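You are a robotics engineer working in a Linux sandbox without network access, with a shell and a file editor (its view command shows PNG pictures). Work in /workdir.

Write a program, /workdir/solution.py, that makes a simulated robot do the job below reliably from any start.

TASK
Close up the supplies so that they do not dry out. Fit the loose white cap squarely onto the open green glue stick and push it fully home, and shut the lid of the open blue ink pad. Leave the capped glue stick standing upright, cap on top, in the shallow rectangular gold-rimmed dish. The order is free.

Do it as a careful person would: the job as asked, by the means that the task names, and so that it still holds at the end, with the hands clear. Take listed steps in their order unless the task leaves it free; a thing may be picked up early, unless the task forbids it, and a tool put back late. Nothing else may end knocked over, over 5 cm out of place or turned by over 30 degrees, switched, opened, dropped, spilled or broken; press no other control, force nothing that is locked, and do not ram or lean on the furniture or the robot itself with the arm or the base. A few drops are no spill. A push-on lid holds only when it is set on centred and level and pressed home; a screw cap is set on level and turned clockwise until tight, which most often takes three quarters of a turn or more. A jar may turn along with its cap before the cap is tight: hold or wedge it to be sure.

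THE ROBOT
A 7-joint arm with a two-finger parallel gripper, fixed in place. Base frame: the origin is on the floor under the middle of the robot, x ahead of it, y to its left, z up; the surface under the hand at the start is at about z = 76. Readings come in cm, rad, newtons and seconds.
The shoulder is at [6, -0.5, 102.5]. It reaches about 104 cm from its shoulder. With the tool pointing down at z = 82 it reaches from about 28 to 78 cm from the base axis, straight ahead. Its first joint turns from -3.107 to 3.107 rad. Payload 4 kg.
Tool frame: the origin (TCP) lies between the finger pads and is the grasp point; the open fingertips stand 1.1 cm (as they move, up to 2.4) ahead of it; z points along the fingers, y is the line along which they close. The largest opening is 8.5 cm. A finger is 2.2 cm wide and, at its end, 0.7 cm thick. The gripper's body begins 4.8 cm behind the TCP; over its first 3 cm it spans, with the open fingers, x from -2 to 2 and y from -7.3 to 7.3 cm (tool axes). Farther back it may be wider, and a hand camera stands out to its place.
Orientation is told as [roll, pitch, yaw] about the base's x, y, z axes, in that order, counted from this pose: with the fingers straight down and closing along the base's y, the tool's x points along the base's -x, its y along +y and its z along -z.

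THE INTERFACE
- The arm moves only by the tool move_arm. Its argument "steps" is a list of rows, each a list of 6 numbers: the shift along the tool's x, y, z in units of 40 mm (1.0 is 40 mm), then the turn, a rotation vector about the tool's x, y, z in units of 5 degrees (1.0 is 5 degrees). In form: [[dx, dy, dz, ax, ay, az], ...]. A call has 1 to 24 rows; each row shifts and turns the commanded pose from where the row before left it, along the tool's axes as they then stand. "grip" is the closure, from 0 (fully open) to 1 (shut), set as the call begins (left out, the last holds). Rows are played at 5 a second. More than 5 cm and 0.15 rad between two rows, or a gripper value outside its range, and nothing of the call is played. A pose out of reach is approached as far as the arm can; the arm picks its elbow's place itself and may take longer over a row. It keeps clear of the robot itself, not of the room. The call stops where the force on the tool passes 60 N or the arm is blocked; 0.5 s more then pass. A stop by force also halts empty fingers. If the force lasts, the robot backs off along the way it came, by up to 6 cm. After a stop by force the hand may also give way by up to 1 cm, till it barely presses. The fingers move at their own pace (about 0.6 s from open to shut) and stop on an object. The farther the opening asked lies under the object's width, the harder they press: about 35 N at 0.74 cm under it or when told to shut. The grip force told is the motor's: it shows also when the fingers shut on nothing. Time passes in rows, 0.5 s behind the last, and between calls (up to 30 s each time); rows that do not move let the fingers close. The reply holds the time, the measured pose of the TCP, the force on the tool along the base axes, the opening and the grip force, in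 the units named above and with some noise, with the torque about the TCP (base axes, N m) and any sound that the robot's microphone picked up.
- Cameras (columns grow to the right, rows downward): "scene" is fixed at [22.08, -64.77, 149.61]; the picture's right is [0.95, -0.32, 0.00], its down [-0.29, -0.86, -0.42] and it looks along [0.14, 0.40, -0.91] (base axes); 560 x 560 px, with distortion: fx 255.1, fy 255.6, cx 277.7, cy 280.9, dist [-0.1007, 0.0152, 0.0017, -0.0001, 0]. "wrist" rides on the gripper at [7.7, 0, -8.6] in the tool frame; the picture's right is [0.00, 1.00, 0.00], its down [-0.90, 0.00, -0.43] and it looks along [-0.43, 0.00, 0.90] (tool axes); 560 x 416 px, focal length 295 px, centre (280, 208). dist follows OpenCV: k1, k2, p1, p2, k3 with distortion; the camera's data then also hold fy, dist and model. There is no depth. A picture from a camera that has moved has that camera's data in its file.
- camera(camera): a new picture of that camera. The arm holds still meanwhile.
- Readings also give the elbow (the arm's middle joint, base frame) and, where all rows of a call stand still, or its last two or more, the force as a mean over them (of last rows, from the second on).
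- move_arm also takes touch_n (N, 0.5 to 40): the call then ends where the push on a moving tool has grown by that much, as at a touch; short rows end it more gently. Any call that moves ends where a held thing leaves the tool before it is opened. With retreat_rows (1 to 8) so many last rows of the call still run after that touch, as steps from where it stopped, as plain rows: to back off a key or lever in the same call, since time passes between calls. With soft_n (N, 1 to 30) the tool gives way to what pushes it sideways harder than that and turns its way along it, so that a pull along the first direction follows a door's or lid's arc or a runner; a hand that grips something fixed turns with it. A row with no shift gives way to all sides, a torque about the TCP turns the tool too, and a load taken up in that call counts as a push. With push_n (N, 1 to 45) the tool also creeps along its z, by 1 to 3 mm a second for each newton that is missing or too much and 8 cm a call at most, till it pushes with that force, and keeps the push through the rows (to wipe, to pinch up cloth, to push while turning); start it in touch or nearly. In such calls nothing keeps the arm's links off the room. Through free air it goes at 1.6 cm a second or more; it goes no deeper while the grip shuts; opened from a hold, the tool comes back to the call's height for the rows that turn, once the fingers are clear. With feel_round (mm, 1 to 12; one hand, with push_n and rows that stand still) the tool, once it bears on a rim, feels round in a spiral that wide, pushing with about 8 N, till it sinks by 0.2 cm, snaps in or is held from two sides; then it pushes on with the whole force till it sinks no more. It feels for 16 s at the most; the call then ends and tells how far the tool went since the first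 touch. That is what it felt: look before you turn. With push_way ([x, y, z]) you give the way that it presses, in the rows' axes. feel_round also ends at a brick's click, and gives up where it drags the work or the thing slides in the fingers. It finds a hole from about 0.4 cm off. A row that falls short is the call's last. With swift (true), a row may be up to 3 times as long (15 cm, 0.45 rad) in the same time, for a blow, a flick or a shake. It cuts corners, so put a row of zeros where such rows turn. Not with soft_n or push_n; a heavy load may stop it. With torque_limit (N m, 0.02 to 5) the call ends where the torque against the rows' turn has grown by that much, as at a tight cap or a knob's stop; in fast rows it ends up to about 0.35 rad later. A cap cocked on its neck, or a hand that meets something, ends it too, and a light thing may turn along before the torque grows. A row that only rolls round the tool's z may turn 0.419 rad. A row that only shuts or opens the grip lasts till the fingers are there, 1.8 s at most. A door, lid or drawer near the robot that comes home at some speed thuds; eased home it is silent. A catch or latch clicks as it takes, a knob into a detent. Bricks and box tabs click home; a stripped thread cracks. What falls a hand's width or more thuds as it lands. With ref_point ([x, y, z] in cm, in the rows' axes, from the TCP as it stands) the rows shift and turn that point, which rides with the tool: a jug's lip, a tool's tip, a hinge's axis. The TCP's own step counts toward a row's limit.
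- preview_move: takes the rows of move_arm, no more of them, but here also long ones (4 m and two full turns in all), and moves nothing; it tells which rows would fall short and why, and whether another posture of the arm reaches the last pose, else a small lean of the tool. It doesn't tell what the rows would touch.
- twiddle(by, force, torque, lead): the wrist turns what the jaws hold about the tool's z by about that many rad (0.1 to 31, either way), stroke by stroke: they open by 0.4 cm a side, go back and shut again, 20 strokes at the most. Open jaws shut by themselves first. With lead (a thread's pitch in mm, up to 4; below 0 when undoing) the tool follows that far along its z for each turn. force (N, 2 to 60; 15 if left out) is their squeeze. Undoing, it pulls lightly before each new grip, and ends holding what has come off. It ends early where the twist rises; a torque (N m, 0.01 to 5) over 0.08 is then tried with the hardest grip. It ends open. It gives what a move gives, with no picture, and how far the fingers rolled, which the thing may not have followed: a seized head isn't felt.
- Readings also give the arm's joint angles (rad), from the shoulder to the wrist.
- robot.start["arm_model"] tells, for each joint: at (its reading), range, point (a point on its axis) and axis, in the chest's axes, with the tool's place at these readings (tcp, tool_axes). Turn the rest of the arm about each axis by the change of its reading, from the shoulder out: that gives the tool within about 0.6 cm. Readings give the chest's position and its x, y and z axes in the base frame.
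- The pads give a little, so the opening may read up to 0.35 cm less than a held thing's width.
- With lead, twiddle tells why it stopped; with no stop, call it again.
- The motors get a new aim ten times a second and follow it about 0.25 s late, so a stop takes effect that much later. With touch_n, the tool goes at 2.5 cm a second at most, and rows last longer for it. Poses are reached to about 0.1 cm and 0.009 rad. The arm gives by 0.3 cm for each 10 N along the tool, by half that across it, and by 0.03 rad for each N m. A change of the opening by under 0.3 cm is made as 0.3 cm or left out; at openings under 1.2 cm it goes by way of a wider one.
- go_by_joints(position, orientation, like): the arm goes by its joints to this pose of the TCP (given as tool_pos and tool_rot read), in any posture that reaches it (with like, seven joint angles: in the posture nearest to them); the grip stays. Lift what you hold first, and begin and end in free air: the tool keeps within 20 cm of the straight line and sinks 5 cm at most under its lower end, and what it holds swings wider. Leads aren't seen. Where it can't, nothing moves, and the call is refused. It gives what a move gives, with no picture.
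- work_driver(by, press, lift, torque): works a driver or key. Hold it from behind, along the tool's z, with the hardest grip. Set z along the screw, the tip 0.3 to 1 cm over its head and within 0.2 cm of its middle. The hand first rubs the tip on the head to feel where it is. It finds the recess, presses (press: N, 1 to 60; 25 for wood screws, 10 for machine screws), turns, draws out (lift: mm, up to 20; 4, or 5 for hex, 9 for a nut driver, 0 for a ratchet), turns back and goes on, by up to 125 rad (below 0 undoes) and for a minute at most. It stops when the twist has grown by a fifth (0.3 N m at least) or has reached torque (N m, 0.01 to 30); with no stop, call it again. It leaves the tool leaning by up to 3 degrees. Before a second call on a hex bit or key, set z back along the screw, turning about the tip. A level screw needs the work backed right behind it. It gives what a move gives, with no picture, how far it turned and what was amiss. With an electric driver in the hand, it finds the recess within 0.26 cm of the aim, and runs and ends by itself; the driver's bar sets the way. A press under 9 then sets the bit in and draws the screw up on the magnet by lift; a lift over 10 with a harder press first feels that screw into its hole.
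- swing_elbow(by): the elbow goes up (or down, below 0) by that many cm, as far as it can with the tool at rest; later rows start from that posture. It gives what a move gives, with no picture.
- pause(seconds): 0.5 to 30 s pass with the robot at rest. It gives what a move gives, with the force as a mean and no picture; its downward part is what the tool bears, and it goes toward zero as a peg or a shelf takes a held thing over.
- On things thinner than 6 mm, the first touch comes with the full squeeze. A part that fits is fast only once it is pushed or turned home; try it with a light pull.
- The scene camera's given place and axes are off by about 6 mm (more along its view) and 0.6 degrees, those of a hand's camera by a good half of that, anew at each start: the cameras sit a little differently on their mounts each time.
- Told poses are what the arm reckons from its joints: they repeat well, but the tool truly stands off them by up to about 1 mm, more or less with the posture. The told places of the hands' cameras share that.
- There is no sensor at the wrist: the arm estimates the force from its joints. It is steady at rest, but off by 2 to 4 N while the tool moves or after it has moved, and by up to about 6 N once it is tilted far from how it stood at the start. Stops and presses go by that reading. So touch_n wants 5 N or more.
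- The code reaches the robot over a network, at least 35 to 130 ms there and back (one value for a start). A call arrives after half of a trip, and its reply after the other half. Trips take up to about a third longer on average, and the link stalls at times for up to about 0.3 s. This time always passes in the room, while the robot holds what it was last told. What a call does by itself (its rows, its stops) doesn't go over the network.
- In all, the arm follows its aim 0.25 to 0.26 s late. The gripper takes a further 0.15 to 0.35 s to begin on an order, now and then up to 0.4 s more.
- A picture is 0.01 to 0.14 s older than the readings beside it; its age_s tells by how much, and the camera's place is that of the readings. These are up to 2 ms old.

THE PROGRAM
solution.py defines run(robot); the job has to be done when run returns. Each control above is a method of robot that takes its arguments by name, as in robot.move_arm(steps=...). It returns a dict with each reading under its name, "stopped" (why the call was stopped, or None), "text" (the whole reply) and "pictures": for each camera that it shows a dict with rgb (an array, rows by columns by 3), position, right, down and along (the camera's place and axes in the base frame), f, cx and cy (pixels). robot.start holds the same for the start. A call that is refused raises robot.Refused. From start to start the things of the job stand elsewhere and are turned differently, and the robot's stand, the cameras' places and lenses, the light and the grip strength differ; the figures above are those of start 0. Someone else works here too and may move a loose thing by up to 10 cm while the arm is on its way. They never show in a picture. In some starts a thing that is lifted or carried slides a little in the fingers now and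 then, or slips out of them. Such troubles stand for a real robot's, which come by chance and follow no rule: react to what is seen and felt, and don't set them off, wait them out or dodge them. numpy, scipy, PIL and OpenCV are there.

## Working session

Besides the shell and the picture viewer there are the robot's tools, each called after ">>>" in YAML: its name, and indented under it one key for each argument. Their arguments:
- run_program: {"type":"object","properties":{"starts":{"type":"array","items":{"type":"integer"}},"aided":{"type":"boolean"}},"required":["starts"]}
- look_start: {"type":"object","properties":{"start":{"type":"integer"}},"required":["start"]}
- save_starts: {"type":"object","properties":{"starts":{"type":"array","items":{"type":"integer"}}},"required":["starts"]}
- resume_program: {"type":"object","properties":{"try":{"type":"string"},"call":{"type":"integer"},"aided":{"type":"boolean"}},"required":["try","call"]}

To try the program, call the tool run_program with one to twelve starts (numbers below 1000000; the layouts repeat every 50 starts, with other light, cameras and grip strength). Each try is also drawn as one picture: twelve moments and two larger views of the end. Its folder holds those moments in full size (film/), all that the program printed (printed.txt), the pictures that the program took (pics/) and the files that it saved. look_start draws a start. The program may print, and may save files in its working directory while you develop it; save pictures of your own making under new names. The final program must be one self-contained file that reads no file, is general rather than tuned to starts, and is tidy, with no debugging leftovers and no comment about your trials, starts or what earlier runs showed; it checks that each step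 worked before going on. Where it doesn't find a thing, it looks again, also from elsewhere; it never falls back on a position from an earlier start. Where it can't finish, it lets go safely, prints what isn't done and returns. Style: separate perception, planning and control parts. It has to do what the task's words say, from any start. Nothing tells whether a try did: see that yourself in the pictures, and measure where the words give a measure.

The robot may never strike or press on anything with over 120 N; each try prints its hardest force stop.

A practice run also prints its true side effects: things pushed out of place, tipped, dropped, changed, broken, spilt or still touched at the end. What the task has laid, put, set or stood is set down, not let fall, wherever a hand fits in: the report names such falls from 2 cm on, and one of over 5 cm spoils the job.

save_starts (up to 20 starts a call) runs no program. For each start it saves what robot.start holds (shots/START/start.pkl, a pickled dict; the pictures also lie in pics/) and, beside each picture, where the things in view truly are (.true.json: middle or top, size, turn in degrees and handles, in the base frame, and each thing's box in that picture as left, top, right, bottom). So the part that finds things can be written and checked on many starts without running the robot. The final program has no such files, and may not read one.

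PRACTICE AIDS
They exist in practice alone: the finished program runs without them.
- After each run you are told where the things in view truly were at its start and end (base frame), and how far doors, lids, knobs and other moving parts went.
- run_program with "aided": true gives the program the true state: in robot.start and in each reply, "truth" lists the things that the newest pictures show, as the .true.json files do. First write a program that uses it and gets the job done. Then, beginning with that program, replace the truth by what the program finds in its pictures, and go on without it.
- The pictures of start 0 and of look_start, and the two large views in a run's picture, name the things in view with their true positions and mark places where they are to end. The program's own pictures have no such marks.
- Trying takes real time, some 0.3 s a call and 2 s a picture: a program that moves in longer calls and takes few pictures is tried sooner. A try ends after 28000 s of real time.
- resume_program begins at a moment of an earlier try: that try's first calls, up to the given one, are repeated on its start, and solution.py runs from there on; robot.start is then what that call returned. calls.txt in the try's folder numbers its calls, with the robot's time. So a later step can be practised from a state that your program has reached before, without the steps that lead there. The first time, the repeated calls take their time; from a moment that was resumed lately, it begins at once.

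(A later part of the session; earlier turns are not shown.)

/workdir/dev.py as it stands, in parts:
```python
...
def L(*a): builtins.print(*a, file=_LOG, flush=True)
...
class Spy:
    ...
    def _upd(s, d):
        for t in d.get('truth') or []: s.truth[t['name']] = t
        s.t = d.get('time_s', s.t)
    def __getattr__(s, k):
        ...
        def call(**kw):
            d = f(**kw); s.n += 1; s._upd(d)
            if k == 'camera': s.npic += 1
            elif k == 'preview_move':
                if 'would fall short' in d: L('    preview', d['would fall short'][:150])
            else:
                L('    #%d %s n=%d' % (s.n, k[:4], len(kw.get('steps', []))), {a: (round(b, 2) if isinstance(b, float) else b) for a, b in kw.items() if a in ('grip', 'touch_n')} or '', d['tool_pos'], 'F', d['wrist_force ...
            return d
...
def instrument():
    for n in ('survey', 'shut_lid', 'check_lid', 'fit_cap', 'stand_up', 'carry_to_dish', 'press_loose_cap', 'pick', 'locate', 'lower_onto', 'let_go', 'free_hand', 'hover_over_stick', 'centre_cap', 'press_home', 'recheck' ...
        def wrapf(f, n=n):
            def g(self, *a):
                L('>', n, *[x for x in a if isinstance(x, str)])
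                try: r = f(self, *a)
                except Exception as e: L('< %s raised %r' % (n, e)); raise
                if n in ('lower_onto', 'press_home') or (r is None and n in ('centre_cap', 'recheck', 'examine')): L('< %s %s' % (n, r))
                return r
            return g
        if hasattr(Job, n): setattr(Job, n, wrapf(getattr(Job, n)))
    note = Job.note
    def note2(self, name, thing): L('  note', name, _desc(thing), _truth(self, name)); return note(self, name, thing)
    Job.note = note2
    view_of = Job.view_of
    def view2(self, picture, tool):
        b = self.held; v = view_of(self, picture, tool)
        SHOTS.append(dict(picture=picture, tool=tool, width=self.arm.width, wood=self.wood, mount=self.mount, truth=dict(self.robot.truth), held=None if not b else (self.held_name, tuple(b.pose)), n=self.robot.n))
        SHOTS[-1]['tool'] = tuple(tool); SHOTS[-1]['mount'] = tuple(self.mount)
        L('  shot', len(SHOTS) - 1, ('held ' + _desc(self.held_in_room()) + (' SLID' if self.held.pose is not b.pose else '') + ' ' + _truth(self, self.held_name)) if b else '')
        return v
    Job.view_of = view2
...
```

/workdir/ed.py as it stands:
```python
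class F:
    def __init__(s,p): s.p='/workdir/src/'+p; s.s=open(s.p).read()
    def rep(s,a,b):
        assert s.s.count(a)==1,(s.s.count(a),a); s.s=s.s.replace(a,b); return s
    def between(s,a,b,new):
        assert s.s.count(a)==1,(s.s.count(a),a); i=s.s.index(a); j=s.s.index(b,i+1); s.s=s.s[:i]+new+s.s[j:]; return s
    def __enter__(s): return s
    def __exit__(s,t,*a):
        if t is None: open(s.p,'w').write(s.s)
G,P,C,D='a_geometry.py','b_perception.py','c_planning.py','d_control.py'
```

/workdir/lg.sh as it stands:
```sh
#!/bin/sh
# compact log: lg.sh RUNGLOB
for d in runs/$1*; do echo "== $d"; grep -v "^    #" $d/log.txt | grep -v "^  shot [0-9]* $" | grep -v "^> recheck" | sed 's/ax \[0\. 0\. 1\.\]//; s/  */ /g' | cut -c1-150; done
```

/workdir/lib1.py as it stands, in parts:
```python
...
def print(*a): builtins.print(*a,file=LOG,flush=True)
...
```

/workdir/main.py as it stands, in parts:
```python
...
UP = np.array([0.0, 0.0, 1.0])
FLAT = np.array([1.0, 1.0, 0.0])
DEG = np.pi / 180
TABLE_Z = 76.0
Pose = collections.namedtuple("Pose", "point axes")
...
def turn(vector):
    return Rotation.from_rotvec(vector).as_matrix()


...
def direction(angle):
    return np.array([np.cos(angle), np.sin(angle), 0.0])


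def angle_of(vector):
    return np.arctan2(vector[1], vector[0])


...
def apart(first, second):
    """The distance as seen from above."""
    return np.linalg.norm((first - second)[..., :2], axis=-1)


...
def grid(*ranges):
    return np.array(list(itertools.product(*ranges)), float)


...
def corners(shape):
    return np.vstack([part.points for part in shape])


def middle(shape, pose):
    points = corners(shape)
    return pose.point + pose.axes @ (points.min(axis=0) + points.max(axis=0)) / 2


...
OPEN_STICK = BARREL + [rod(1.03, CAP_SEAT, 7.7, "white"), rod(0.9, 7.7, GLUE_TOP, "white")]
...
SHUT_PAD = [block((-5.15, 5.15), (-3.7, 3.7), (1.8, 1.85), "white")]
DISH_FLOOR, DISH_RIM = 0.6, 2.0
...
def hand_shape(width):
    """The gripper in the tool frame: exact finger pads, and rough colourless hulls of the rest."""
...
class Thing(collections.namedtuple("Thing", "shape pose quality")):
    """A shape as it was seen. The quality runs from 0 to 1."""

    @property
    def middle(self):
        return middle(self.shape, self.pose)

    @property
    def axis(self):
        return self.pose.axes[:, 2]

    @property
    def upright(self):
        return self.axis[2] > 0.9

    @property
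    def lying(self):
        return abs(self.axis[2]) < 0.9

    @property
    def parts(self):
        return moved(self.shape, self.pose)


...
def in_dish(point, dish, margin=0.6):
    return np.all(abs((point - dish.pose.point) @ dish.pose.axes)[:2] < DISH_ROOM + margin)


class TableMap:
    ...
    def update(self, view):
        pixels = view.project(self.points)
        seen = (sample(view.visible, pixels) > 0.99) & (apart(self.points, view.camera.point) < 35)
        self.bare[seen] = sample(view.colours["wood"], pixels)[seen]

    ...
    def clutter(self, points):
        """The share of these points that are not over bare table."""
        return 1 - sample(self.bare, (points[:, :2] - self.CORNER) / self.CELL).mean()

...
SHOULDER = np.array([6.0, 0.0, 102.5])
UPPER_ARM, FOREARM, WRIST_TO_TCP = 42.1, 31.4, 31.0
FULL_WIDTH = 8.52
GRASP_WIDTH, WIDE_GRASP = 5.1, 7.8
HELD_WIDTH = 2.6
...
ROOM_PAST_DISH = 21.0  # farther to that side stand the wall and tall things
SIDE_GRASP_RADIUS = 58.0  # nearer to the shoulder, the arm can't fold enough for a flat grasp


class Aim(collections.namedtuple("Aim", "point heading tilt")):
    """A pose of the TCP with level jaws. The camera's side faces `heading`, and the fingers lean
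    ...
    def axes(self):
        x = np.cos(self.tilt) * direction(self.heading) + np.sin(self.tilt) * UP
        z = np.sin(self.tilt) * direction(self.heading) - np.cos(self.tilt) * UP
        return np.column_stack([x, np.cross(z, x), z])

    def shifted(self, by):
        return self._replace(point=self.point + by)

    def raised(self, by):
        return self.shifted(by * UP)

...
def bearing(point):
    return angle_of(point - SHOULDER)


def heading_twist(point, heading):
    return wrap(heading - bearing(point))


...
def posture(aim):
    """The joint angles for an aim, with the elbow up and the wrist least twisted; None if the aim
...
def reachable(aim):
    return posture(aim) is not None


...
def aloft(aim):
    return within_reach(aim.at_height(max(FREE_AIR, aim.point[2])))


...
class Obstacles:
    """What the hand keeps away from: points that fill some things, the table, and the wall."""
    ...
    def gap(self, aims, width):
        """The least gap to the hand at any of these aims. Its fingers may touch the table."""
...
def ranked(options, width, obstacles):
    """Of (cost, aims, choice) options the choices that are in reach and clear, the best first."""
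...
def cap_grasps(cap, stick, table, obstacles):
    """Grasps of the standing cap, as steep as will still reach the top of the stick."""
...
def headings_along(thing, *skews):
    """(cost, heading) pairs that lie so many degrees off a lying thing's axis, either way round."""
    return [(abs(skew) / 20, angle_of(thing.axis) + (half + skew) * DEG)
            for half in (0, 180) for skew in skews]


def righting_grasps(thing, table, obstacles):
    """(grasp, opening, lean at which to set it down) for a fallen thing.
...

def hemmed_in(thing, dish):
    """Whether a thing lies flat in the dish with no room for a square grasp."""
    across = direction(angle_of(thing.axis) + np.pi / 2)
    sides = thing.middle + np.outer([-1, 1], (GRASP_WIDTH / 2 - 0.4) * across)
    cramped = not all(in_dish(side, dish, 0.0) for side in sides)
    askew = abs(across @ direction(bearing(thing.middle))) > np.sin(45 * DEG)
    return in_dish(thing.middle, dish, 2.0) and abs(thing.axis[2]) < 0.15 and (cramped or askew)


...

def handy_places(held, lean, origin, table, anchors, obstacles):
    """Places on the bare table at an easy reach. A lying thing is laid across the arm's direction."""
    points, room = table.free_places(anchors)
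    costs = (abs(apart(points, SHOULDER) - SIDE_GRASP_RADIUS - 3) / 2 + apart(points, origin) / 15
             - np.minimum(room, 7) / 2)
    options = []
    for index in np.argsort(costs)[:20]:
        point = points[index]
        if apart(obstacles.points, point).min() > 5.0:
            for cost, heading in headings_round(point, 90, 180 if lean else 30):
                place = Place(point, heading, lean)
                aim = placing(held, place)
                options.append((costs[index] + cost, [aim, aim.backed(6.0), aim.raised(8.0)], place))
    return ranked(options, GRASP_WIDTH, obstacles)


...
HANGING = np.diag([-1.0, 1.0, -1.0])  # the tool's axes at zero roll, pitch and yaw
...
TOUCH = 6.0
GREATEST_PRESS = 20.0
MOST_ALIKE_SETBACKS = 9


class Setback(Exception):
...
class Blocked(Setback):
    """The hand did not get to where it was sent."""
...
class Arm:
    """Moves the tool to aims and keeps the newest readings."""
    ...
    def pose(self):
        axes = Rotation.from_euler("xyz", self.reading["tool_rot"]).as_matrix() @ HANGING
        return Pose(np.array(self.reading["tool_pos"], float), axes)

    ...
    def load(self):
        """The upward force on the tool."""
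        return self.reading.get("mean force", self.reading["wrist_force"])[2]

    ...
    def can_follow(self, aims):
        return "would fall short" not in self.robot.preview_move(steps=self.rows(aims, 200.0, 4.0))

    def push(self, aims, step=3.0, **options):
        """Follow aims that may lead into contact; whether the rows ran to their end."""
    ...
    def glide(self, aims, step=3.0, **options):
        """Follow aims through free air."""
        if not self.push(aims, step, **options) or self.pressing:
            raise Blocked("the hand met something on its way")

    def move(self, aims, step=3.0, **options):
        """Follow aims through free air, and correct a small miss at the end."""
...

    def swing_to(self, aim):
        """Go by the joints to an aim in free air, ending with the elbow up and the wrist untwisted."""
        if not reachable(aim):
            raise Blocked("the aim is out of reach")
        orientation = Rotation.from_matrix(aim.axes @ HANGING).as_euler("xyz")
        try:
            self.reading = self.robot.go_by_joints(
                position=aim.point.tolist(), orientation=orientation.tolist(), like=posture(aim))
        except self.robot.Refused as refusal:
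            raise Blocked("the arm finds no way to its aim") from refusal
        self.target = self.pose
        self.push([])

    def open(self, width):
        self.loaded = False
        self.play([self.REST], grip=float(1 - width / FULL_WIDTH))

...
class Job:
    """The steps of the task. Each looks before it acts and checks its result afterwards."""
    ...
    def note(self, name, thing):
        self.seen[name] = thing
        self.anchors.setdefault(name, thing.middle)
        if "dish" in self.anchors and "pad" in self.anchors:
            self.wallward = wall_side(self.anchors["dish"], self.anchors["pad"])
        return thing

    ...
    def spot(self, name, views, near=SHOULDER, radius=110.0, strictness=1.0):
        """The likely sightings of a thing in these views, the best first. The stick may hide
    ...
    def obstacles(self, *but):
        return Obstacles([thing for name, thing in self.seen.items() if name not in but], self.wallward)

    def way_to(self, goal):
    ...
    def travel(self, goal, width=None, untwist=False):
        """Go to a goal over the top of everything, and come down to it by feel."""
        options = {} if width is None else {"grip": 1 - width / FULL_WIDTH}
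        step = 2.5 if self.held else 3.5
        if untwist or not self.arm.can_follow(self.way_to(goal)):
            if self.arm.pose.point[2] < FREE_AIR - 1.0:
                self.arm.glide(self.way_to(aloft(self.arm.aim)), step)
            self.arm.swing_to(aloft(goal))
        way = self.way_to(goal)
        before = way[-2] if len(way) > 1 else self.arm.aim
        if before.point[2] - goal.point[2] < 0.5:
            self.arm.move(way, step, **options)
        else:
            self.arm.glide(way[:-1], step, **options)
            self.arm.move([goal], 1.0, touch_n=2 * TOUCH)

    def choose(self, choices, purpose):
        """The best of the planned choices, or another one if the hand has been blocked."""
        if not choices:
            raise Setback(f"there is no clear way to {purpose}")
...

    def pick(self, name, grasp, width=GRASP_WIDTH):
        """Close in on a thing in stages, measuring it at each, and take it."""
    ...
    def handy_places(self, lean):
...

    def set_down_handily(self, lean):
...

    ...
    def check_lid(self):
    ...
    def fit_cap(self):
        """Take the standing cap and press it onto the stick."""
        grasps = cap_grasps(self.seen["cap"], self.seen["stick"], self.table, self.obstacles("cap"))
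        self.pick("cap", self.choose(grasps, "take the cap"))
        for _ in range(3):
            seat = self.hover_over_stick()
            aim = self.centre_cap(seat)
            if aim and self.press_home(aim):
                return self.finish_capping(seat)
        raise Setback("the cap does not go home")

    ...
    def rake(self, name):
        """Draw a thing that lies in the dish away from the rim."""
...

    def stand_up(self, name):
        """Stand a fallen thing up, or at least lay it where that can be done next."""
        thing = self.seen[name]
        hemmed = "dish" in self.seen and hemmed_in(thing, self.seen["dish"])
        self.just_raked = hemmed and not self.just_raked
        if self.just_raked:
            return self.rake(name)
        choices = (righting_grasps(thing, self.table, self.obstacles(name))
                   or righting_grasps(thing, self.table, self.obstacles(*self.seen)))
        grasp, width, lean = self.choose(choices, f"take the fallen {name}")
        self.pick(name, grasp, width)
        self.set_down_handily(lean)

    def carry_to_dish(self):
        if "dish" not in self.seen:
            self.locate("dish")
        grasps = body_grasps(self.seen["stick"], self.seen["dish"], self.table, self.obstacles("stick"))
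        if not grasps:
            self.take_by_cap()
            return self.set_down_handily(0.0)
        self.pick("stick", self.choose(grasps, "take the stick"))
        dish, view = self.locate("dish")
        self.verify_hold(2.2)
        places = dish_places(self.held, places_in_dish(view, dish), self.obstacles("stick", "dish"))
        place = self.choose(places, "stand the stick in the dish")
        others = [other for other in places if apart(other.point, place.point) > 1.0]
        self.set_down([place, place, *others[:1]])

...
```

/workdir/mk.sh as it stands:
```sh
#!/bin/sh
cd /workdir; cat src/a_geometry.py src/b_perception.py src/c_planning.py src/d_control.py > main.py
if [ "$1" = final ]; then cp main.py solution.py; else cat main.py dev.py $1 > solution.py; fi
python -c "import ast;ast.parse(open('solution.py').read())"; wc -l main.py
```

>>> resume_program:
  try: "035_start248"
  call: 103
  aided: true

```text
start 248: the program ran to its end; ended at 241 s after 6 calls; force stops 0; side effects: none; picture: runs/036_start248/film.png
truly, at the start (base frame, cm): glue stick middle [40.2, 22.5, 80.1], turned -53.0 degrees; blue ink pad lid middle [75.0, 16.3, 80.5], turned to 110.1 degrees (shut 0.0, open 150.0); gold-rimmed dish middle [85.7, -35.8, 77.1], turned 180.0 degrees; memories stamp middle [45.0, -18.0, 77.5], turned 175.0 degrees; white chipboard tag middle [44.0, -6.0, 76.1], turned 171.0 degrees; crepe glue eraser middle [33.0, -15.0, 76.5], turned -168.0 degrees; hello stamp middle [55.0, -18.0, 77.5], turned -176.0 degrees; brown chipboard tag middle [54.0, -6.0, 76.1], turned -173.0 degrees; red ink pad lid middle [39.0, -29.9, 77.6], turned to -0.0 degrees (shut 0.0, open 150.0); red ink pad middle [39.0, -30.0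, 76.7], turned -180.0 degrees; red marker cap middle [64.5, -2.0, 76.8], turned 166.0 degrees; pencil middle [66.0, -18.0, 76.4], turned -92.0 degrees; red marker middle [65.9, 3.1, 76.8], turned 166.0 degrees
truly, at the end (base frame, cm): glue stick middle [40.2, 22.5, 80.1], turned -53.0 degrees; blue ink pad lid middle [75.1, 22.2, 77.6], turned to -0.0 degrees (shut 0.0, open 150.0); gold-rimmed dish middle [85.7, -35.8, 77.1], turned 180.0 degrees; red marker cap middle [64.5, -2.0, 76.8], turned 166.0 degrees; red marker middle [65.9, 3.1, 76.8], turned 166.0 degrees; brown chipboard tag middle [54.0, -6.0, 76.1], turned -173.0 degrees; glue stick cap middle [63.6, 16.9, 77.3], turned 17.0 degrees; gold button middle [76.1, -2.8, 76.8], turned -146.0 degrees; white chipboard tag middle [44.0, -6.0, 76.1], turned 171.0 degrees; clear charm box middle [77.2, -6.5, 77.6], turned 168.0 degrees; hello stamp middle [55.0, -18.0, 77.5], turned -176.0 degrees; memories stamp middle [45.0, -18.0, 77.5], turned 175.0 degrees; blue ink pad middle [75.1, 22.0, 76.7], turned 180.0 degrees; trimmer rail middle [85.8, -9.3, 77.8], turned to -0.0 degrees (shut 0.0, open 100.0); crepe glue eraser middle [33.0, -15.0, 76.5], turned -168.0 degrees; paper trimmer middle [91.4, -11.8, 77.4], turned 168.0 degrees
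truly, parts that move: blue ink pad lid turns from 0 (shut) to 150 (open) degrees: 110.1 at the start, -0 to 110.1 on the way, -0 at the end; red ink pad lid turns from 0 (shut) to 150 (open) degrees: -0 at the start, -0 to -0 on the way, -0 at the end; spray cleaner trigger turns from 0 (shut) to 20 (open) degrees: -0 at the start, -0 to -0 on the way, -0 at the end; daylight lamp switch rocker turns from -7 (shut) to 7 (open) degrees: 7 at the start, 7 to 7 on the way, 7 at the end; bottom left embellishment cabinet drawer slides from 0 (shut) to 125 (open) mm: 0 at the start, 0 to 0 on the way, 0 at the end; trimmer rail turns from 0 (shut) to 100 (open) degrees: -0 at the start, -0 to -0 on the way, -0 at the end
start [59.49, 0.91, 84.61] [0.011, 1.051, -1.806] q [-1.08, 1.46, -1.28, 1.52, 0.31, 0.87, 1.51] el [24.98, -37.21, 107.89] F [1.0, 0.0, 4.1] aside -23.8 None t 231.2
aim [59.49  0.91 84.61] 75.97680684502625 60.219358634668964 75.00215494585028 [-0.49  0.99  0.    1.54 -1.07  1.28  2.52]
swing 15 [59.5, 0.91, 84.63] [0.011, 1.051, -1.806] q [-0.8, 1.08, -0.55, 1.53, -0.66, 1.0, 2.26] el [31.21, -27.0, 122.7] F [1.9, 2.0, 2.3] aside -11.9 None t 234.1
 0.1
joint angles: [-0.803, 1.079, -0.548, 1.527, -0.66, 0.995, 2.262]
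elbow: [31.21, -27.0, 122.7]
chest position: [0.01, 0.01, 102.47]
chest axes: [[1.0, 0.0, 0.0], [0.0, 1.0, 0.0], [0.0, 0.0, 1.0]]
swing 40 [59.5, 0.91, 84.62] [0.011, 1.051, -1.806] q [-0.62, 1.0, -0.22, 1.54, -0.93, 1.16, 2.44] el [34.49, -21.1, 125.2] F [1.9, 0.7, 3.4] aside -5.1 None t 235.5
7, 1.159, 2.442]
elbow: [34.49, -21.1, 125.2]
out of reach, approached as far as the arm can: row 1
chest position: [0.01, 0.01, 102.47]
chest axes: [[1.0, 0.0, 0.0], [0.0, 1.0, 0.0], [0.0, 0.0, 1.0]]
swing 40 [59.49, 0.91, 84.61] [0.011, 1.051, -1.806] q [-0.62, 1.0, -0.22, 1.54, -0.93, 1.16, 2.44] el [34.39, -21.2, 125.11] F [1.9, 0.7, 3.4] aside -5.2 None t 236.4
, 1.159, 2.442]
elbow: [34.39, -21.2, 125.11]
out of reach, approached as far as the arm can: row 1
chest position: [0.01, 0.01, 102.47]
chest axes: [[1.0, 0.0, 0.0], [0.0, 1.0, 0.0], [0.0, 0.0, 1.0]]
rest [59.5, 0.91, 84.62] [0.011, 1.051, -1.806] q [-0.62, 1.0, -0.22, 1.54, -0.93, 1.16, 2.44] el [34.39, -21.2, 125.11] F [2.0, 0.7, 3.4] aside -5.3 None t 237.4
up [59.49, 0.93, 92.63] [-0.007, 1.047, -1.822] q [-0.61, 0.86, -0.21, 1.52, -0.92, 1.26, 2.3] el [31.6, -18.71, 130.19] F [2.5, 1.2, 3.1] aside -4.4 None t 238.9
down [59.44, 0.92, 84.62] [-0.009, 1.047, -1.824] q [-0.62, 1.0, -0.22, 1.53, -0.92, 1.16, 2.43] el [34.51, -21.12, 125.21] F [1.3, 0.2, 3.1] aside -5.2 None t 240.5
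ution.py", line 1687, in run
    if 'scenario' in globals(): scenario(spy)
                                ~~~~~~~~^^^^^
  File "solution.py", line 1707, in scenario
    raise SystemError
SystemError

t=240 calls=6 pics=0 cpu=0
```

```bash
cd /workdir; cat > elb.py <<'E'
import glob,re,numpy as np,sys
from scipy.spatial.transform import Rotation as R
S=np.array([6,0,102.5])
def fk(q):
    A=R.from_rotvec([0,0,q[0]])*R.from_rotvec([0,q[1],0]); el=S+42.1*A.apply([0,0,1])
    B=A*R.from_rotvec([0,0,-q[2]])*R.from_rotvec([0,q[3],0]); w=el+31.4*B.apply([0,0,1])
    C=B*R.from_rotvec([0,0,-q[4]])*R.from_rotvec([0,q[5],0])*R.from_rotvec([0,0,-q[6]])
    return el,w,C.as_matrix()
def info(q,p):
    el,w,M=fk(q); b=np.arctan2(w[1],w[0]-6); left=np.array([-np.sin(b),np.cos(b),0])
    h=np.cross([0,0,1],M[:,1]); hd=np.arctan2(h[1],h[0])+np.pi; tw=(hd-np.arctan2(p[1],p[0]-6)+np.pi)%(2*np.pi)-np.pi
    tilt=np.degrees(np.arccos(np.clip(-M[2,2],-1,1)))
    return (el-S)@left,np.degrees(tw),tilt,el,np.linalg.norm(w+31*M[:,2]-p)
rows=[]
if __name__=='__main__':
  for f in sorted(sum((glob.glob('runs/%s*/log.txt'%a) for a in sys.argv[1:]),[])):
    step=''; prev=None
    for l in open(f):
        if l.startswith('>'): step=l.strip()
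        m=re.match(r"\s+#(\d+) (\w+) n=(\d+).*?(\[[^\]]*\]) F .* q (\[[^\]]*\])",l)
        if m:
            q=np.array(eval(m.group(5))); p=np.array(eval(m.group(4))); i=info(q,p)
            if prev is not None: rows.append((f[5:-8],int(m.group(1)),m.group(2),step,prev,i,q))
            prev=i
  print(len(rows),'fk err',np.percentile([r[5][4] for r in rows],[50,99]))
  mv=[r for r in rows if r[2]=='move']
  d=np.array([abs(r[5][0])-abs(r[4][0]) for r in mv]); v=np.array([abs((r[5][1]-r[4][1]+180)%360-180) for r in mv])
  for a,b in ((0,5),(5,15),(15,25),(25,35),(35,45),(45,60),(60,90),(90,181)):
    k=(v>=a)&(v<b)
    if k.any(): print(a,b,k.sum(),np.percentile(d[k],[50,90,99,100]).round(1))
  g=[abs(r[5][0]) for r in rows if r[2]=='go_b']; print('after joints',np.percentile(g,[50,90,99,100]).round(1))
  print('all',np.percentile([abs(r[5][0]) for r in rows],[50,90,99,100]).round(1))
  for r,dd,vv in sorted(zip(mv,d,v),key=lambda t:-t[1]*(t[2]<35))[:12]: print(r[:4],np.round(r[4][:3]),np.round(r[5][:3]),r[6])
E
python elb.py 025 026 027 028 029 031
```

```text
2082 fk err [2.9946175  7.17035749]
0 5 1681 [ 0.   0.5  3.9 16.5]
5 15 174 [0.  1.9 6.8 8.7]
15 25 17 [1.9 2.  2.8 3. ]
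25 35 21 [1.3 4.6 7.  7. ]
35 45 2 [-7.2  0.3  1.9  2.1]
45 60 10 [11.4 28.1 28.1 28.1]
60 90 52 [ 2.8 14.8 23.2 23.4]
90 181 19 [ 1.3  6.8 11.4 12.5]
after joints [0. 0. 0. 0.]
all [ 0.5  5.4 28.1 28.8]
('025_start34', 201, 'move', '> examine') [-5.  1. 48.] [-21.  -4.  16.] [-0.8  1.  -1.5  1.4  1.2  1.4 -0.8]
('029_start38', 118, 'move', '> lower_onto') [  1. -24.  51.] [ 14. -24.  49.] [-0.5  1.   0.7  1.6  0.8 -0.  -1.6]
('025_start33', 40, 'move', '> examine') [ 4. -6. 11.] [13. -1.  7.] [ 0.9  0.6  0.9  1.7 -0.6  1.   0.5]
('029_start48', 40, 'move', '> examine') [ 4. -6. 11.] [13. -1.  7.] [ 0.9  0.6  0.9  1.7 -0.6  1.   0.5]
('025_start28', 40, 'move', '> examine') [ 3. -1. 13.] [10. -5. 13.] [ 0.8  0.5  0.8  1.7 -0.5  0.9  0.4]
('029_start38', 35, 'move', '> locate stick') [-3.  4. 47.] [10. -1. 13.] [-0.4  0.6  0.8  1.3 -0.3  1.6  0.3]
('029_start45', 168, 'move', '> locate stick') [-12.  97.  63.] [-19.  64.  37.] [-0.9  0.9 -1.2  1.5  0.3  0.9  1.1]
('029_start36', 137, 'move', '> lower_onto') [-2.  1. 44.] [  9. -29.  60.] [-0.8  1.3  0.8  0.7  0.1  0.5 -1.1]
('029_start36', 35, 'move', '> locate stick') [-2. -1. 47.] [ 8. -0.  8.] [ 0.   0.7  0.7  1.  -0.4  1.7  0.3]
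('025_start31', 36, 'move', '> locate stick') [-2. -3. 47.] [8. 1. 2.] [ 0.9  0.4  0.8  1.4 -0.3  1.5  0.3]
('029_start45', 41, 'move', '> examine') [2. 4. 9.] [ 8. -4.  9.] [ 0.7  0.5  0.6  1.7 -0.4  0.9  0.3]
('029_start45', 242, 'move', '> locate dish') [ 2.  1. 42.] [ 8.  5. 44.] [-0.2 -0.3 -0.5  2.1 -0.5  0.6  0.5]
```

```bash
cd /workdir; cp solution.py /tmp/dev_prev.py; cp main.py good_035.py; cp -r src src_035; python - <<'E'
from ed import *
with F(C) as f:
    f.rep('''SIDE_GRASP_RADIUS = 58.0  # nearer to the shoulder, the arm can't fold enough for a flat grasp
''','''SIDE_GRASP_RADIUS = 58.0  # nearer to the shoulder, the arm can't fold enough for a flat grasp
SHOVE = 4.5  # how far a thing is pushed in one stroke
''')
    f.between('def hemmed_in(thing, dish):','def handy_places(','''def fingertips_at(point, heading, tilt, width):
    """The aim at which the lowest edge of the fingertips lies at a point."""
    aim = Aim(point, heading, tilt)
    tips = hand_shape(width)[0].points * [1, 0, 1] @ aim.axes.T
    return aim.shifted(-tips[np.argmin(tips[:, 2])])


def hemmed_in(thing, dish):
    """Whether a thing in the dish lies flat with no room for a square grasp."""
    across = direction(angle_of(thing.axis) + np.pi / 2)
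    sides = thing.middle + np.outer([-1, 1], (GRASP_WIDTH / 2 - 0.4) * across)
    cramped = not all(in_dish(side, dish, 0.0) for side in sides)
    askew = abs(across @ direction(bearing(thing.middle))) > np.sin(45 * DEG)
    return abs(thing.axis[2]) < 0.15 and (cramped or askew)


def rakes(thing, dish, obstacles):
    """Pairs of aims at which the fingertips, just above the rim, cage a thing that lies in the
    dish and have drawn it to the middle."""
    def over(point, heading, tilt):
        return fingertips_at(point * FLAT + (TABLE_Z + DISH_RIM + 0.2) * UP, heading, tilt * DEG, HELD_WIDTH)

    options = []
    headings = headings_along(thing, 0, -20, 20, -40, 40)
    for (cost, heading), tilt in itertools.product(headings, (40, 50, 60)):
        ends = over(thing.middle, heading, tilt), over(dish.middle, bearing(dish.middle), tilt)
        options.append((cost + tilt / 40, [*ends, *(aim.raised(4.0) for aim in ends)], ends))
    return ranked(options, WIDE_GRASP, obstacles)


def shoves(thing, table, obstacles):
    """Pairs of aims between which the shut fingertips push a thing out of a tight spot.
    A lying thing is pushed lengthwise, so that it doesn't roll, and never by its glue."""
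    if thing.lying:
        half = np.ptp(corners(thing.shape)[:, 2]) / 2
        rears = [-half * thing.axis] + [half * thing.axis] * (thing.shape is not OPEN_STICK)
    else:
        rears = [HELD_WIDTH / 2 * direction(angle * DEG) for angle in range(0, 360, 30)]
    itself, options = Obstacles([thing]), []
    for rear, side in itertools.product(rears, (0.0, -0.5, 0.5)):
        way = -direction(angle_of(rear))
        landing = thing.middle + rear - 2.4 * way + side * np.cross(UP, way) - 0.7 * UP
        goal = thing.middle + SHOVE * way
        around = grid((-1.5, 0, 1.5), (-1.5, 0, 1.5), [0])
        cost = (abs(side) + 3 * table.clutter(landing + around) + 3 * table.clutter(goal - rear + around)
                + abs(apart(goal, SHOULDER) - SIDE_GRASP_RADIUS) / 5
                - min(apart(obstacles.points, goal - rear / 2).min(), 4.0))
        for swing, tilt in grid((0, 90, 180, 270), (0, 20, 40)) * DEG:
            start = fingertips_at(landing, angle_of(way) + swing, tilt, 0.0)
            path = [start.shifted(share * (SHOVE + 1.0) * way) for share in (0.0, 0.5, 1.0)]
            if itself.gap([start, start.raised(2.0)], 0.0) > 0.3:
                options.append((cost + abs(heading_twist(landing, start.heading)) + tilt,
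                                path + [aim.raised(4.0) for aim in path], (start, path[-1])))
    return ranked(options, 0.0, obstacles)


''')
with F(D) as f:
    f.rep('''GREATEST_PRESS = 20.0
''','''GREATEST_PRESS = 20.0
ELBOW_ROOM = 10.0  # how far the elbow may stand out sideways
WIDEST_VEER = 40 * DEG  # rows that twist the hand by more would swing the elbow out
''')
    f.rep('''    @property
    def holds(self):''','''    @property
    def elbow_out(self):
        wrist = self.pose.point - WRIST_TO_TCP * self.pose.axes[:, 2]
        return abs((self.reading["elbow"] - SHOULDER) @ direction(bearing(wrist) + np.pi / 2)) > ELBOW_ROOM

    @property
    def holds(self):''')
    f.rep('''        """Follow aims through free air."""
        if not self.push(aims, step, **options) or self.pressing:
''','''        """Follow aims through free air, and keep the elbow up."""
        finished = self.push(aims, step, **options)
        if self.elbow_out:
            self.reading = self.robot.swing_elbow(by=40.0)
        if not finished or self.pressing:
''')
    f.rep('''        if untwist or not self.arm.can_follow(self.way_to(goal)):
''','''        veer = np.ptp([heading_twist(aim.point, aim.heading) for aim in (self.arm.aim, goal)])
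        if untwist or veer > WIDEST_VEER or not self.arm.can_follow(self.way_to(goal)):
''')
    f.rep('''        grasps = cap_grasps(self.seen["cap"], self.seen["stick"], self.table, self.obstacles("cap"))
''','''        grasps = cap_grasps(self.seen["cap"], self.seen["stick"], self.table, self.obstacles("cap"))
        if (not grasps or self.blocks > 1) and self.shove("cap"):
            return None
''')
    f.between('''    def stand_up(self, name):''','''    def carry_to_dish(self):''','''    def shove(self, name):
        """Push a thing away from what hems it in; whether there was a way to do so."""
        strokes = shoves(self.seen[name], self.table, self.obstacles(name))
        if strokes:
            start, end = self.choose(strokes, f"push the {name}")
            self.travel(start.raised(4.0), 0.0, untwist=True)
            self.arm.move([start], 0.5, touch_n=TOUCH)
            self.arm.push([end], 0.3, touch_n=TOUCH)
            clear = self.arm.aim.shifted(0.2 * (start.point - end.point))
            self.arm.move([clear, clear.raised(4.0)], 1.0)
            self.arm.open(FULL_WIDTH)
        return bool(strokes)

    def stand_up(self, name):
        """Stand a fallen thing up, or at least bring it where that can be done next."""
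        thing, dish = self.seen[name], self.seen.get("dish")
        holder = "dish" if dish and in_dish(thing.middle, dish, 2.0) else None
        self.just_raked = holder and hemmed_in(thing, dish) and not self.just_raked
        if self.just_raked:
            return self.rake(name)
        choices = righting_grasps(thing, self.table, self.obstacles(name, holder))
        if (not choices or self.blocks > 1) and self.shove(name):
            return None
        choices = choices or righting_grasps(thing, self.table, self.obstacles("stick", "cap", holder))
        grasp, width, lean = self.choose(choices, f"take the fallen {name}")
        self.pick(name, grasp, width)
        self.set_down_handily(lean)

''')
E
python - <<'E'
import re
s=open('/workdir/dev.py').read()
s=s.replace("'examine', 'rake')","'examine', 'rake', 'shove')").replace("'q', np.round(d['joint angles'], 1).tolist()","'q', np.round(d['joint angles'], 2).tolist()")
open('/workdir/dev.py','w').write(s)
E
cat > sc_res.py <<'E'

def scenario(spy):
    def sl(self):
        self.pad_shut = True; self.cap_home = CAPHOME
        self.note('pad', Thing(SHUT_PAD, Pose(np.array([*PAD[:2], 76.]), turn(PAD[2] * DEG * UP)), 1.0)); self.check_lid()
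    Job.shut_lid = sl
    sw = Job.sweep
    Job.sweep = lambda self, name, strictness=1.0: iter([]) if name in (('pad', 'cap') if CAPHOME else ('pad',)) else sw(self, name, strictness)
    arm = Arm(spy); arm.open(FULL_WIDTH); arm.move([aloft(arm.aim)])
    spy.start.update(arm.reading)
    spy.start['pictures'] = spy.camera(camera='wrist')['pictures']
    init = Job.__init__
    def i2(self, r): init(self, r); self.anchors.update({k: np.array(v, float) for k, v in ANCH.items()})
    Job.__init__ = i2
E
python - <<'E'
import json,glob
for s in (41,):
    for f in glob.glob('/workdir/shots/%d/pics/000_scene.true.json'%s):
        d=json.load(open(f))
        for t in (d if isinstance(d,list) else d.get('things',[])):
            if 'blue ink' in t['name'] or 'glue stick' in t['name'] or 'dish' in t['name']: print(t)
E
```

```text
{'name': 'glue stick', 'centre': [72.3, -29.2, 80.1], 'size': [2.5, 2.5, 8.3], 'yaw': -67.0, 'tilt': 0, 'foot_top_z': [76.0, 84.3], 'box': [143, 317, 153, 338]}
{'name': 'blue ink pad lid', 'centre': [64.6, -41.5, 80.5], 'handles': [[63.5, -42.6, 84.4]], 'moves': 'turns', 'axis': [0.71, -0.71, 0.0], 'pivot': [65.9, -40.2, 77.0], 'now': 110.1, 'shut_open': [0.0, 150.0], 'box': [163, 299, 181, 322]}
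{'name': 'gold-rimmed dish', 'centre': [35.2, -85.9, 77.1], 'size': [15.8, 11.2, 1.8], 'yaw': 135.0, 'tilt': 0, 'foot_top_z': [76.2, 78.0], 'box': [219, 270, 249, 282]}
{'name': 'glue stick cap', 'centre': [55.9, -30.4, 77.3], 'size': [2.7, 2.6, 2.7], 'yaw': 135.0, 'tilt': 0, 'foot_top_z': [76.0, 78.7], 'box': [188, 323, 195, 332]}
```

```bash
cd /workdir; (echo; echo "CAPHOME=True; PAD=(68.6,-37.5,-45); ANCH=dict(pad=(68.6,-37.5,77),cap=(55.9,-30.4,77),stick=(72.3,-29.2,80))"; cat sc_res.py) > /tmp/s.py; ./mk.sh /tmp/s.py
```

```text
1691 main.py
```

>>> resume_program:
  try: "035_start123441"
  call: 92
  aided: true

```text
start 123441: the program ran to its end; ended at 623 s after 202 calls; force stops 0; side effects: none; picture: runs/037_start123441/film.png
truly, at the start (base frame, cm): glue stick middle [72.3, -29.2, 80.1], turned -67.0 degrees; blue ink pad lid middle [64.6, -41.5, 80.5], turned to 110.1 degrees (shut 0.0, open 150.0); gold-rimmed dish middle [35.2, -85.9, 77.1], turned 135.0 degrees; white chipboard tag middle [26.9, -35.4, 76.1], turned 126.0 degrees; brown chipboard tag middle [33.9, -42.4, 76.1], turned 142.0 degrees; memories stamp middle [19.1, -44.5, 77.5], turned 130.0 degrees; hello stamp middle [26.2, -51.6, 77.5], turned 139.0 degrees; red marker cap middle [44.2, -47.0, 76.8], turned 121.0 degrees; crepe glue eraser middle [12.7, -33.9, 76.5], turned 147.0 degrees; red marker middle [48.8, -44.4, 76.8], turned 121.0 degrees; pencil middle [33.9, -59.4, 76.4], turned -137.0 degrees; glue stick cap middle [55.9, -30.4, 77.3], turned 135.0 degrees; red ink pad lid middle [6.5, -48.7, 77.6], turned to -0.0 degrees (shut 0.0, open 150.0); gold button middle [46.8, -59.0, 76.8], turned -106.0 degrees; red ink pad middle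 [6.4, -48.8, 76.7], turned 135.0 degrees; gold button middle [51.1, -57.6, 76.8], turned -157.0 degrees
truly, at the end (base frame, cm): glue stick middle [34.0, -87.2, 80.8], turned -47.0 degrees; blue ink pad lid middle [68.7, -37.4, 77.6], turned to -0.0 degrees (shut 0.0, open 150.0); gold-rimmed dish middle [35.2, -85.9, 77.1], turned 135.0 degrees; ball-tipped scoring stylus middle [22.0, -72.9, 76.4], turned 23.0 degrees; glue stick cap middle [34.0, -87.2, 84.6], turned 162.0 degrees; pencil middle [33.9, -59.4, 76.4], turned -137.0 degrees; camper card middle [40.4, -75.2, 76.6], its own corners [[46.7, -74.7, 76.5], [41.7, -69.0, 76.7], [34.0, -75.7, 76.5], [39.0, -81.4, 76.4]], 100% lying open; card with little trees middle [40.2, -76.1, 76.5], its own corners [[46.5, -75.2, 76.4], [41.2, -69.8, 76.6], [33.9, -76.9, 76.3], [39.2, -82.4, 76.3]], 100% lying open; peach striped card middle [41.0, -76.6, 76.3], its own corners [[47.3, -75.6, 76.3], [41.8, -70.3, 76.6], [34.7, -77.5, 76.3], [40.1, -82.9, 76.3]], 100% lying open; gold diamond charm middle [35.8, -82.7, 76.8], turned 160.0 degrees; width stop middle [41.8, -80.4, 78.0], slid to 0.0 (shut 0.0, open 9.0); hello stamp middle [26.2, -51.6, 77.5], turned 139.0 degrees; black offcut middle [46.9, -69.0, 76.6], its own corners [[52.3, -67.5, 76.4], [43.8, -64.3, 76.3], [41.4, -70.4, 76.5], [50.0, -73.7, 76.5]], 100% lying open; gold aeroplane middle [38.0, -86.2, 76.8], turned 157.0 degrees; gold button middle [46.8, -59.0, 76.8], turned -106.0 degrees; clear charm box middle [50.0, -59.1, 77.6], turned 123.0 degrees
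truly, parts that move: blue ink pad lid turns from 0 (shut) to 150 (open) degrees: 110.1 at the start, -0 to 110.1 on the way, -0 at the end; red ink pad lid turns from 0 (shut) to 150 (open) degrees: -0 at the start, -0 to -0 on the way, -0 at the end; trimmer rail turns from 0 (shut) to 100 (open) degrees: -0 at the start, -0 to -0 on the way, -0 at the end; swing-out ruler turns from 0 (shut) to 90 (open) degrees: 0 at the start, 0 to 0 on the way, 0 at the end; width stop slides from 0 (shut) to 90 (open) mm: 0 at the start, 0 to 0 on the way, 0 at the end
Setback: what was held has slipped out.
Setback: the arm finds no way to its aim.
Setback: what was held has slipped out.
Done.
t=623 calls=201 pics=41 cpu=84
```

```bash
cd /workdir; ./lg.sh 037 | head -150; grep -n "finds no way" -B12 runs/037*/log.txt | cut -c1-200 | head -40; python elb.py 037 | head -12
```

```text
== runs/037_start123441
> survey
 note dish dish q0.68 mid [ 35.06 -86.42 77.95] TRUE [35.2, -85.9, 77.1] tilt 0
 note stick capped q0.68 mid [ 67.85 -44.05 77.27] ax [ 0.79 -0.62 0. ] TRUE [67.3, -43.5, 77.3] tilt 90
 note cap cap q0.42 mid [ 68.11 -33.77 77.29] ax [-0.7 -0.71 0. ] TRUE [70.4, -45.9, 77.3] tilt 90
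 note pad shutpad q1.00 mid [ 68.6 -37.5 77.82] TRUE [68.7, -37.5, 76.7] tilt 0
> check_lid
 note pad shutpad q0.77 mid [ 68.6 -37.57 77.82] TRUE [68.7, -37.5, 76.7] tilt 0
> locate stick
> examine
 note stick capped q0.79 mid [ 67.69 -43.92 77.37] ax [ 0.79 -0.62 0. ] TRUE [67.3, -43.5, 77.3] tilt 90
> stand_up stick
> shove stick
> locate stick
> examine
 note stick capped q0.84 mid [ 71.64 -46.82 77.35] ax [ 0.81 -0.59 0. ] TRUE [71.2, -46.4, 77.3] tilt 90
> stand_up stick
> pick stick
 note stick capped q0.71 mid [ 71.59 -46.77 77.35] ax [ 0.81 -0.59 0. ] TRUE [71.2, -46.4, 77.3] tilt 90
 note stick capped q0.70 mid [ 71.61 -46.77 77.35] ax [ 0.81 -0.59 0. ] TRUE [71.2, -46.4, 77.3] tilt 90
> lower_onto
< lower_onto raised Setback('what was held has slipped out')
< stand_up raised Setback('what was held has slipped out')
> free_hand
> locate stick
> examine
 note stick capped q0.83 mid [ 73.74 -48.46 77.39] ax [ 0.8 -0.59 0. ] TRUE [73.4, -48.1, 77.3] tilt 90
> stand_up stick
> pick stick
 note stick capped q0.66 mid [ 73.84 -48.56 77.39] ax [ 0.8 -0.6 0. ] TRUE [73.4, -48.1, 77.3] tilt 90
 note stick capped q0.74 mid [ 73.73 -48.46 77.39] ax [ 0.8 -0.6 0. ] TRUE [73.4, -48.1, 77.3] tilt 90
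> lower_onto
< lower_onto raised Blocked('the arm finds no way to its aim')
< stand_up raised Blocked('the arm finds no way to its aim')
> free_hand
 shot 15 held capped q0.73 mid [ 73.77 -48.53 98.86] ax [ 0.8 -0.6 0. ] TRUE [73.4, -48.1, 98.7] tilt 89
> lower_onto
 shot 16 held capped q0.66 mid [ 73.73 -48.47 79.38] ax [ 0.8 -0.6 0. ] TRUE [73.3, -48.1, 79.2] tilt 89
< lower_onto True
> let_go
> locate stick
> examine
 note stick capped q0.84 mid [ 73.69 -48.45 77.34] ax [ 0.8 -0.6 0. ] TRUE [73.3, -48.1, 77.3] tilt 90
> stand_up stick
> pick stick
 note stick capped q0.65 mid [ 73.87 -48.6 77.34] ax [ 0.8 -0.6 0. ] TRUE [73.3, -48.1, 77.3] tilt 90
 note stick capped q0.66 mid [ 73.89 -48.6 77.34] ax [ 0.8 -0.6 0. ] TRUE [73.3, -48.1, 77.3] tilt 90
> lower_onto
< lower_onto raised Setback('what was held has slipped out')
< stand_up raised Setback('what was held has slipped out')
> free_hand
> locate stick
> examine
 note stick capped q0.89 mid [ 57.34 -31.15 77.12] ax [-0.53 -0.85 0. ] TRUE [57.6, -30.6, 77.3] tilt 90
> stand_up stick
> pick stick
 note stick capped q0.67 mid [ 57.16 -31.38 77.12] ax [-0.53 -0.85 0. ] TRUE [57.6, -30.6, 77.3] tilt 90
 note stick capped q0.63 mid [ 57.14 -31.36 77.12] ax [-0.53 -0.85 0. ] TRUE [57.6, -30.6, 77.3] tilt 90
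> lower_onto
 shot 25 held capped q0.63 mid [ 56.01 -31.92 79.51] ax [-0.54 -0.84 -0.01] TRUE [56.5, -31.2, 79.6] tilt 90
< lower_onto True
> let_go
> locate stick
> examine
 note stick capped q0.88 mid [ 56.23 -31.72 77.29] ax [-0.54 -0.84 0. ] TRUE [56.5, -31.2, 77.3] tilt 90
> stand_up stick
> pick stick
 note stick capped q0.79 mid [ 56.17 -31.7 77.29] ax [-0.54 -0.84 0. ] TRUE [56.5, -31.2, 77.3] tilt 90
 note stick capped q0.78 mid [ 56.18 -31.69 77.29] ax [-0.54 -0.84 0. ] TRUE [56.5, -31.2, 77.3] tilt 90
> lower_onto
 shot 30 held capped q0.55 mid [ 58.14 -32.04 82.93] ax [-0.01 -0. 1. ] TRUE [58.2, -32.0, 82.4] tilt 1
 shot 31 held capped q0.51 mid [ 58.2 -32.08 80.69] ax [-0.01 -0. 1. ] TRUE [58.3, -32.1, 80.2] tilt 1
< lower_onto True
> let_go
> locate stick
> examine
 note stick capped q0.66 mid [ 58.31 -32.23 80.68] TRUE [58.3, -32.1, 80.1] tilt 0
> carry_to_dish
> pick stick
 note stick capped q0.55 mid [ 58.3 -32.16 80.68] TRUE [58.3, -32.1, 80.1] tilt 0
 note stick capped q0.42 mid [ 58.28 -32.12 80.68] TRUE [58.3, -32.1, 80.1] tilt 0
> locate dish
 shot 35 held capped q0.68 mid [ 28.34 -67.16 87.74] ax [ 0. -0. 1.] TRUE [28.4, -67.2, 87.2] tilt 0
> examine
 note dish dish q0.62 mid [ 35.09 -86.1 77.95] TRUE [35.2, -85.9, 77.1] tilt 0
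> lower_onto
 shot 36 held capped q0.66 mid [ 33.92 -87.27 83.43] ax [ 0. -0. 1.] TRUE [34.0, -87.3, 82.9] tilt 0
 shot 37 held capped q0.64 mid [ 33.91 -87.3 81.34] TRUE [34.0, -87.3, 80.8] tilt 1
< lower_onto True
> let_go
> locate stick
> examine
 note stick capped q0.68 mid [ 33.9 -87.37 81.27] TRUE [34.0, -87.2, 80.8] tilt 0
> locate dish
> examine
 note dish dish q0.58 mid [ 35.1 -86.08 77.95] TRUE [35.2, -85.9, 77.1] tilt 0
85-> recheck stick
86-  shot 13 
87-  note stick capped q0.66 mid [ 73.84 -48.56  77.39] ax [ 0.8 -0.6  0. ] TRUE [73.4, -48.1, 77.3] tilt 90
88-    #68 move n=7 {'touch_n': 8.0} [70.98, -46.41, 81.81] F [-0.8, -0.8, -0.3] w 5.12 0.1 q [-0.61, 1.0, 0.02, 1.24, 0.0, 0.21, -0.04] t 353.0   
89-> recheck stick
90-  shot 14 
91-  note stick capped q0.74 mid [ 73.73 -48.46  77.39] ax [ 0.8 -0.6  0. ] TRUE [73.4, -48.1, 77.3] tilt 90
92-    #70 move n=6 {'touch_n': 8.0} [72.86, -47.82, 78.65] F [0.2, 1.2, -0.4] w 5.12 0.0 q [-0.61, 1.1, 0.02, 1.12, 0.0, 0.22, -0.04] t 355.9   
93-    #71 move n=1 {'grip': 0.8} [72.89, -47.83, 78.64] F [-0.5, 0.7, -0.3] w 2.48 30.2 q [-0.61, 1.1, 0.02, 1.12, 0.0, 0.23, -0.04] t 357.9   
94-    #72 move n=2  [72.89, -47.83, 78.64] F [-0.4, 0.8, -0.3] w 2.48 30.6 q [-0.61, 1.1, 0.02, 1.12, 0.0, 0.23, -0.04] t 358.9   
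95-> lower_onto
96-    #73 move n=10  [72.89, -47.85, 97.9] F [0.2, 0.4, 1.2] w 2.48 30.4 q [-0.61, 0.87, 0.02, 0.96, -0.0, 0.62, -0.03] t 361.7   
97:< lower_onto raised Blocked('the arm finds no way to its aim')
98:< stand_up raised Blocked('the arm finds no way to its aim')
137 fk err [0.34748482 0.68711752]
0 5 124 [0.  0.2 2.2 3.4]
15 25 1 [2.7 2.7 2.7 2.7]
after joints [0.2 0.5 0.6 0.7]
all [0.3 1.5 3.6 3.7]
('037_start123441', 181, 'move', '> locate dish') [ 0. -0. 60.] [ 4. -1. 60.] [-1.14  0.79  0.18  1.91  0.13 -0.6  -0.22]
('037_start123441', 135, 'move', '> locate stick') [-1. 89.  0.] [-3. 68. 35.] [-1.29  0.58 -0.23  1.57 -0.57  1.02  1.8 ]
('037_start123441', 98, 'move', '> pick stick') [ 0. -1. 49.] [ 3. -1. 50.] [-0.52  0.9   0.13  1.59  0.18 -0.22 -0.28]
('037_start123441', 194, 'move', '> let_go') [ 1.  0. 60.] [ 2.  0. 60.] [-1.21  1.07  0.11  1.29  0.19 -0.27 -0.26]
('037_start123441', 26, 'move', '> examine') [ 1.  0. 45.] [-1.  0. 12.] [-0.67  0.88 -0.12  0.85  0.1   1.2  -0.04]
('037_start123441', 10, 'move', '> survey') [ 0. -0. 30.] [ 1. -0. 30.] [-0.54 -0.06 -0.34  2.   -0.04  0.68  0.04]
('037_start123441', 13, 'move', '> survey') [ 1. -0. 30.] [ 2.  0. 29.] [-0.17 -0.06 -0.64  2.   -0.1   0.68  0.11]
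```

```bash
cd /workdir; python - <<'E'
from ed import *
with F(D) as f:
    f.between('''    def swing_to(self, aim):''','''    def open(self, width):''','''    def swing_to(self, aim):
        """Go by the joints to an aim in free air, ending with the elbow up and the wrist untwisted;
        whether the arm found a way."""
        if not reachable(aim):
            raise Blocked("the aim is out of reach")
        orientation = Rotation.from_matrix(aim.axes @ HANGING).as_euler("xyz")
        try:
            self.reading = self.robot.go_by_joints(
                position=aim.point.tolist(), orientation=orientation.tolist(), like=posture(aim))
        except self.robot.Refused:
            return False
        self.target = self.pose
        self.push([])
        return True

''')
    f.rep('''            self.arm.swing_to(aloft(goal))
''','''            if not self.arm.swing_to(aloft(goal)):
                for aim in self.way_to(aloft(goal)):
                    self.arm.move([aim], step)
''')
s=open('dev.py').read()
s=s.replace("            d = f(**kw); s.n += 1; s._upd(d)\n","            try: d = f(**kw)\n            except s._r.Refused as e: L('  REFUSED', k, str(e)[:200], {a: np.round(b, 2).tolist() for a, b in kw.items() if a != 'steps'}); raise\n            s.n += 1; s._upd(d)\n")
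open('dev.py','w').write(s)
E
(echo; echo "CAPHOME=False; PAD=(75.1,22.0,180); ANCH=dict(pad=(75,22,77),cap=(61,18,77),stick=(40.2,22.5,80))"; cat sc_res.py) > /tmp/s.py; ./mk.sh /tmp/s.py
```

```text
1695 main.py
```

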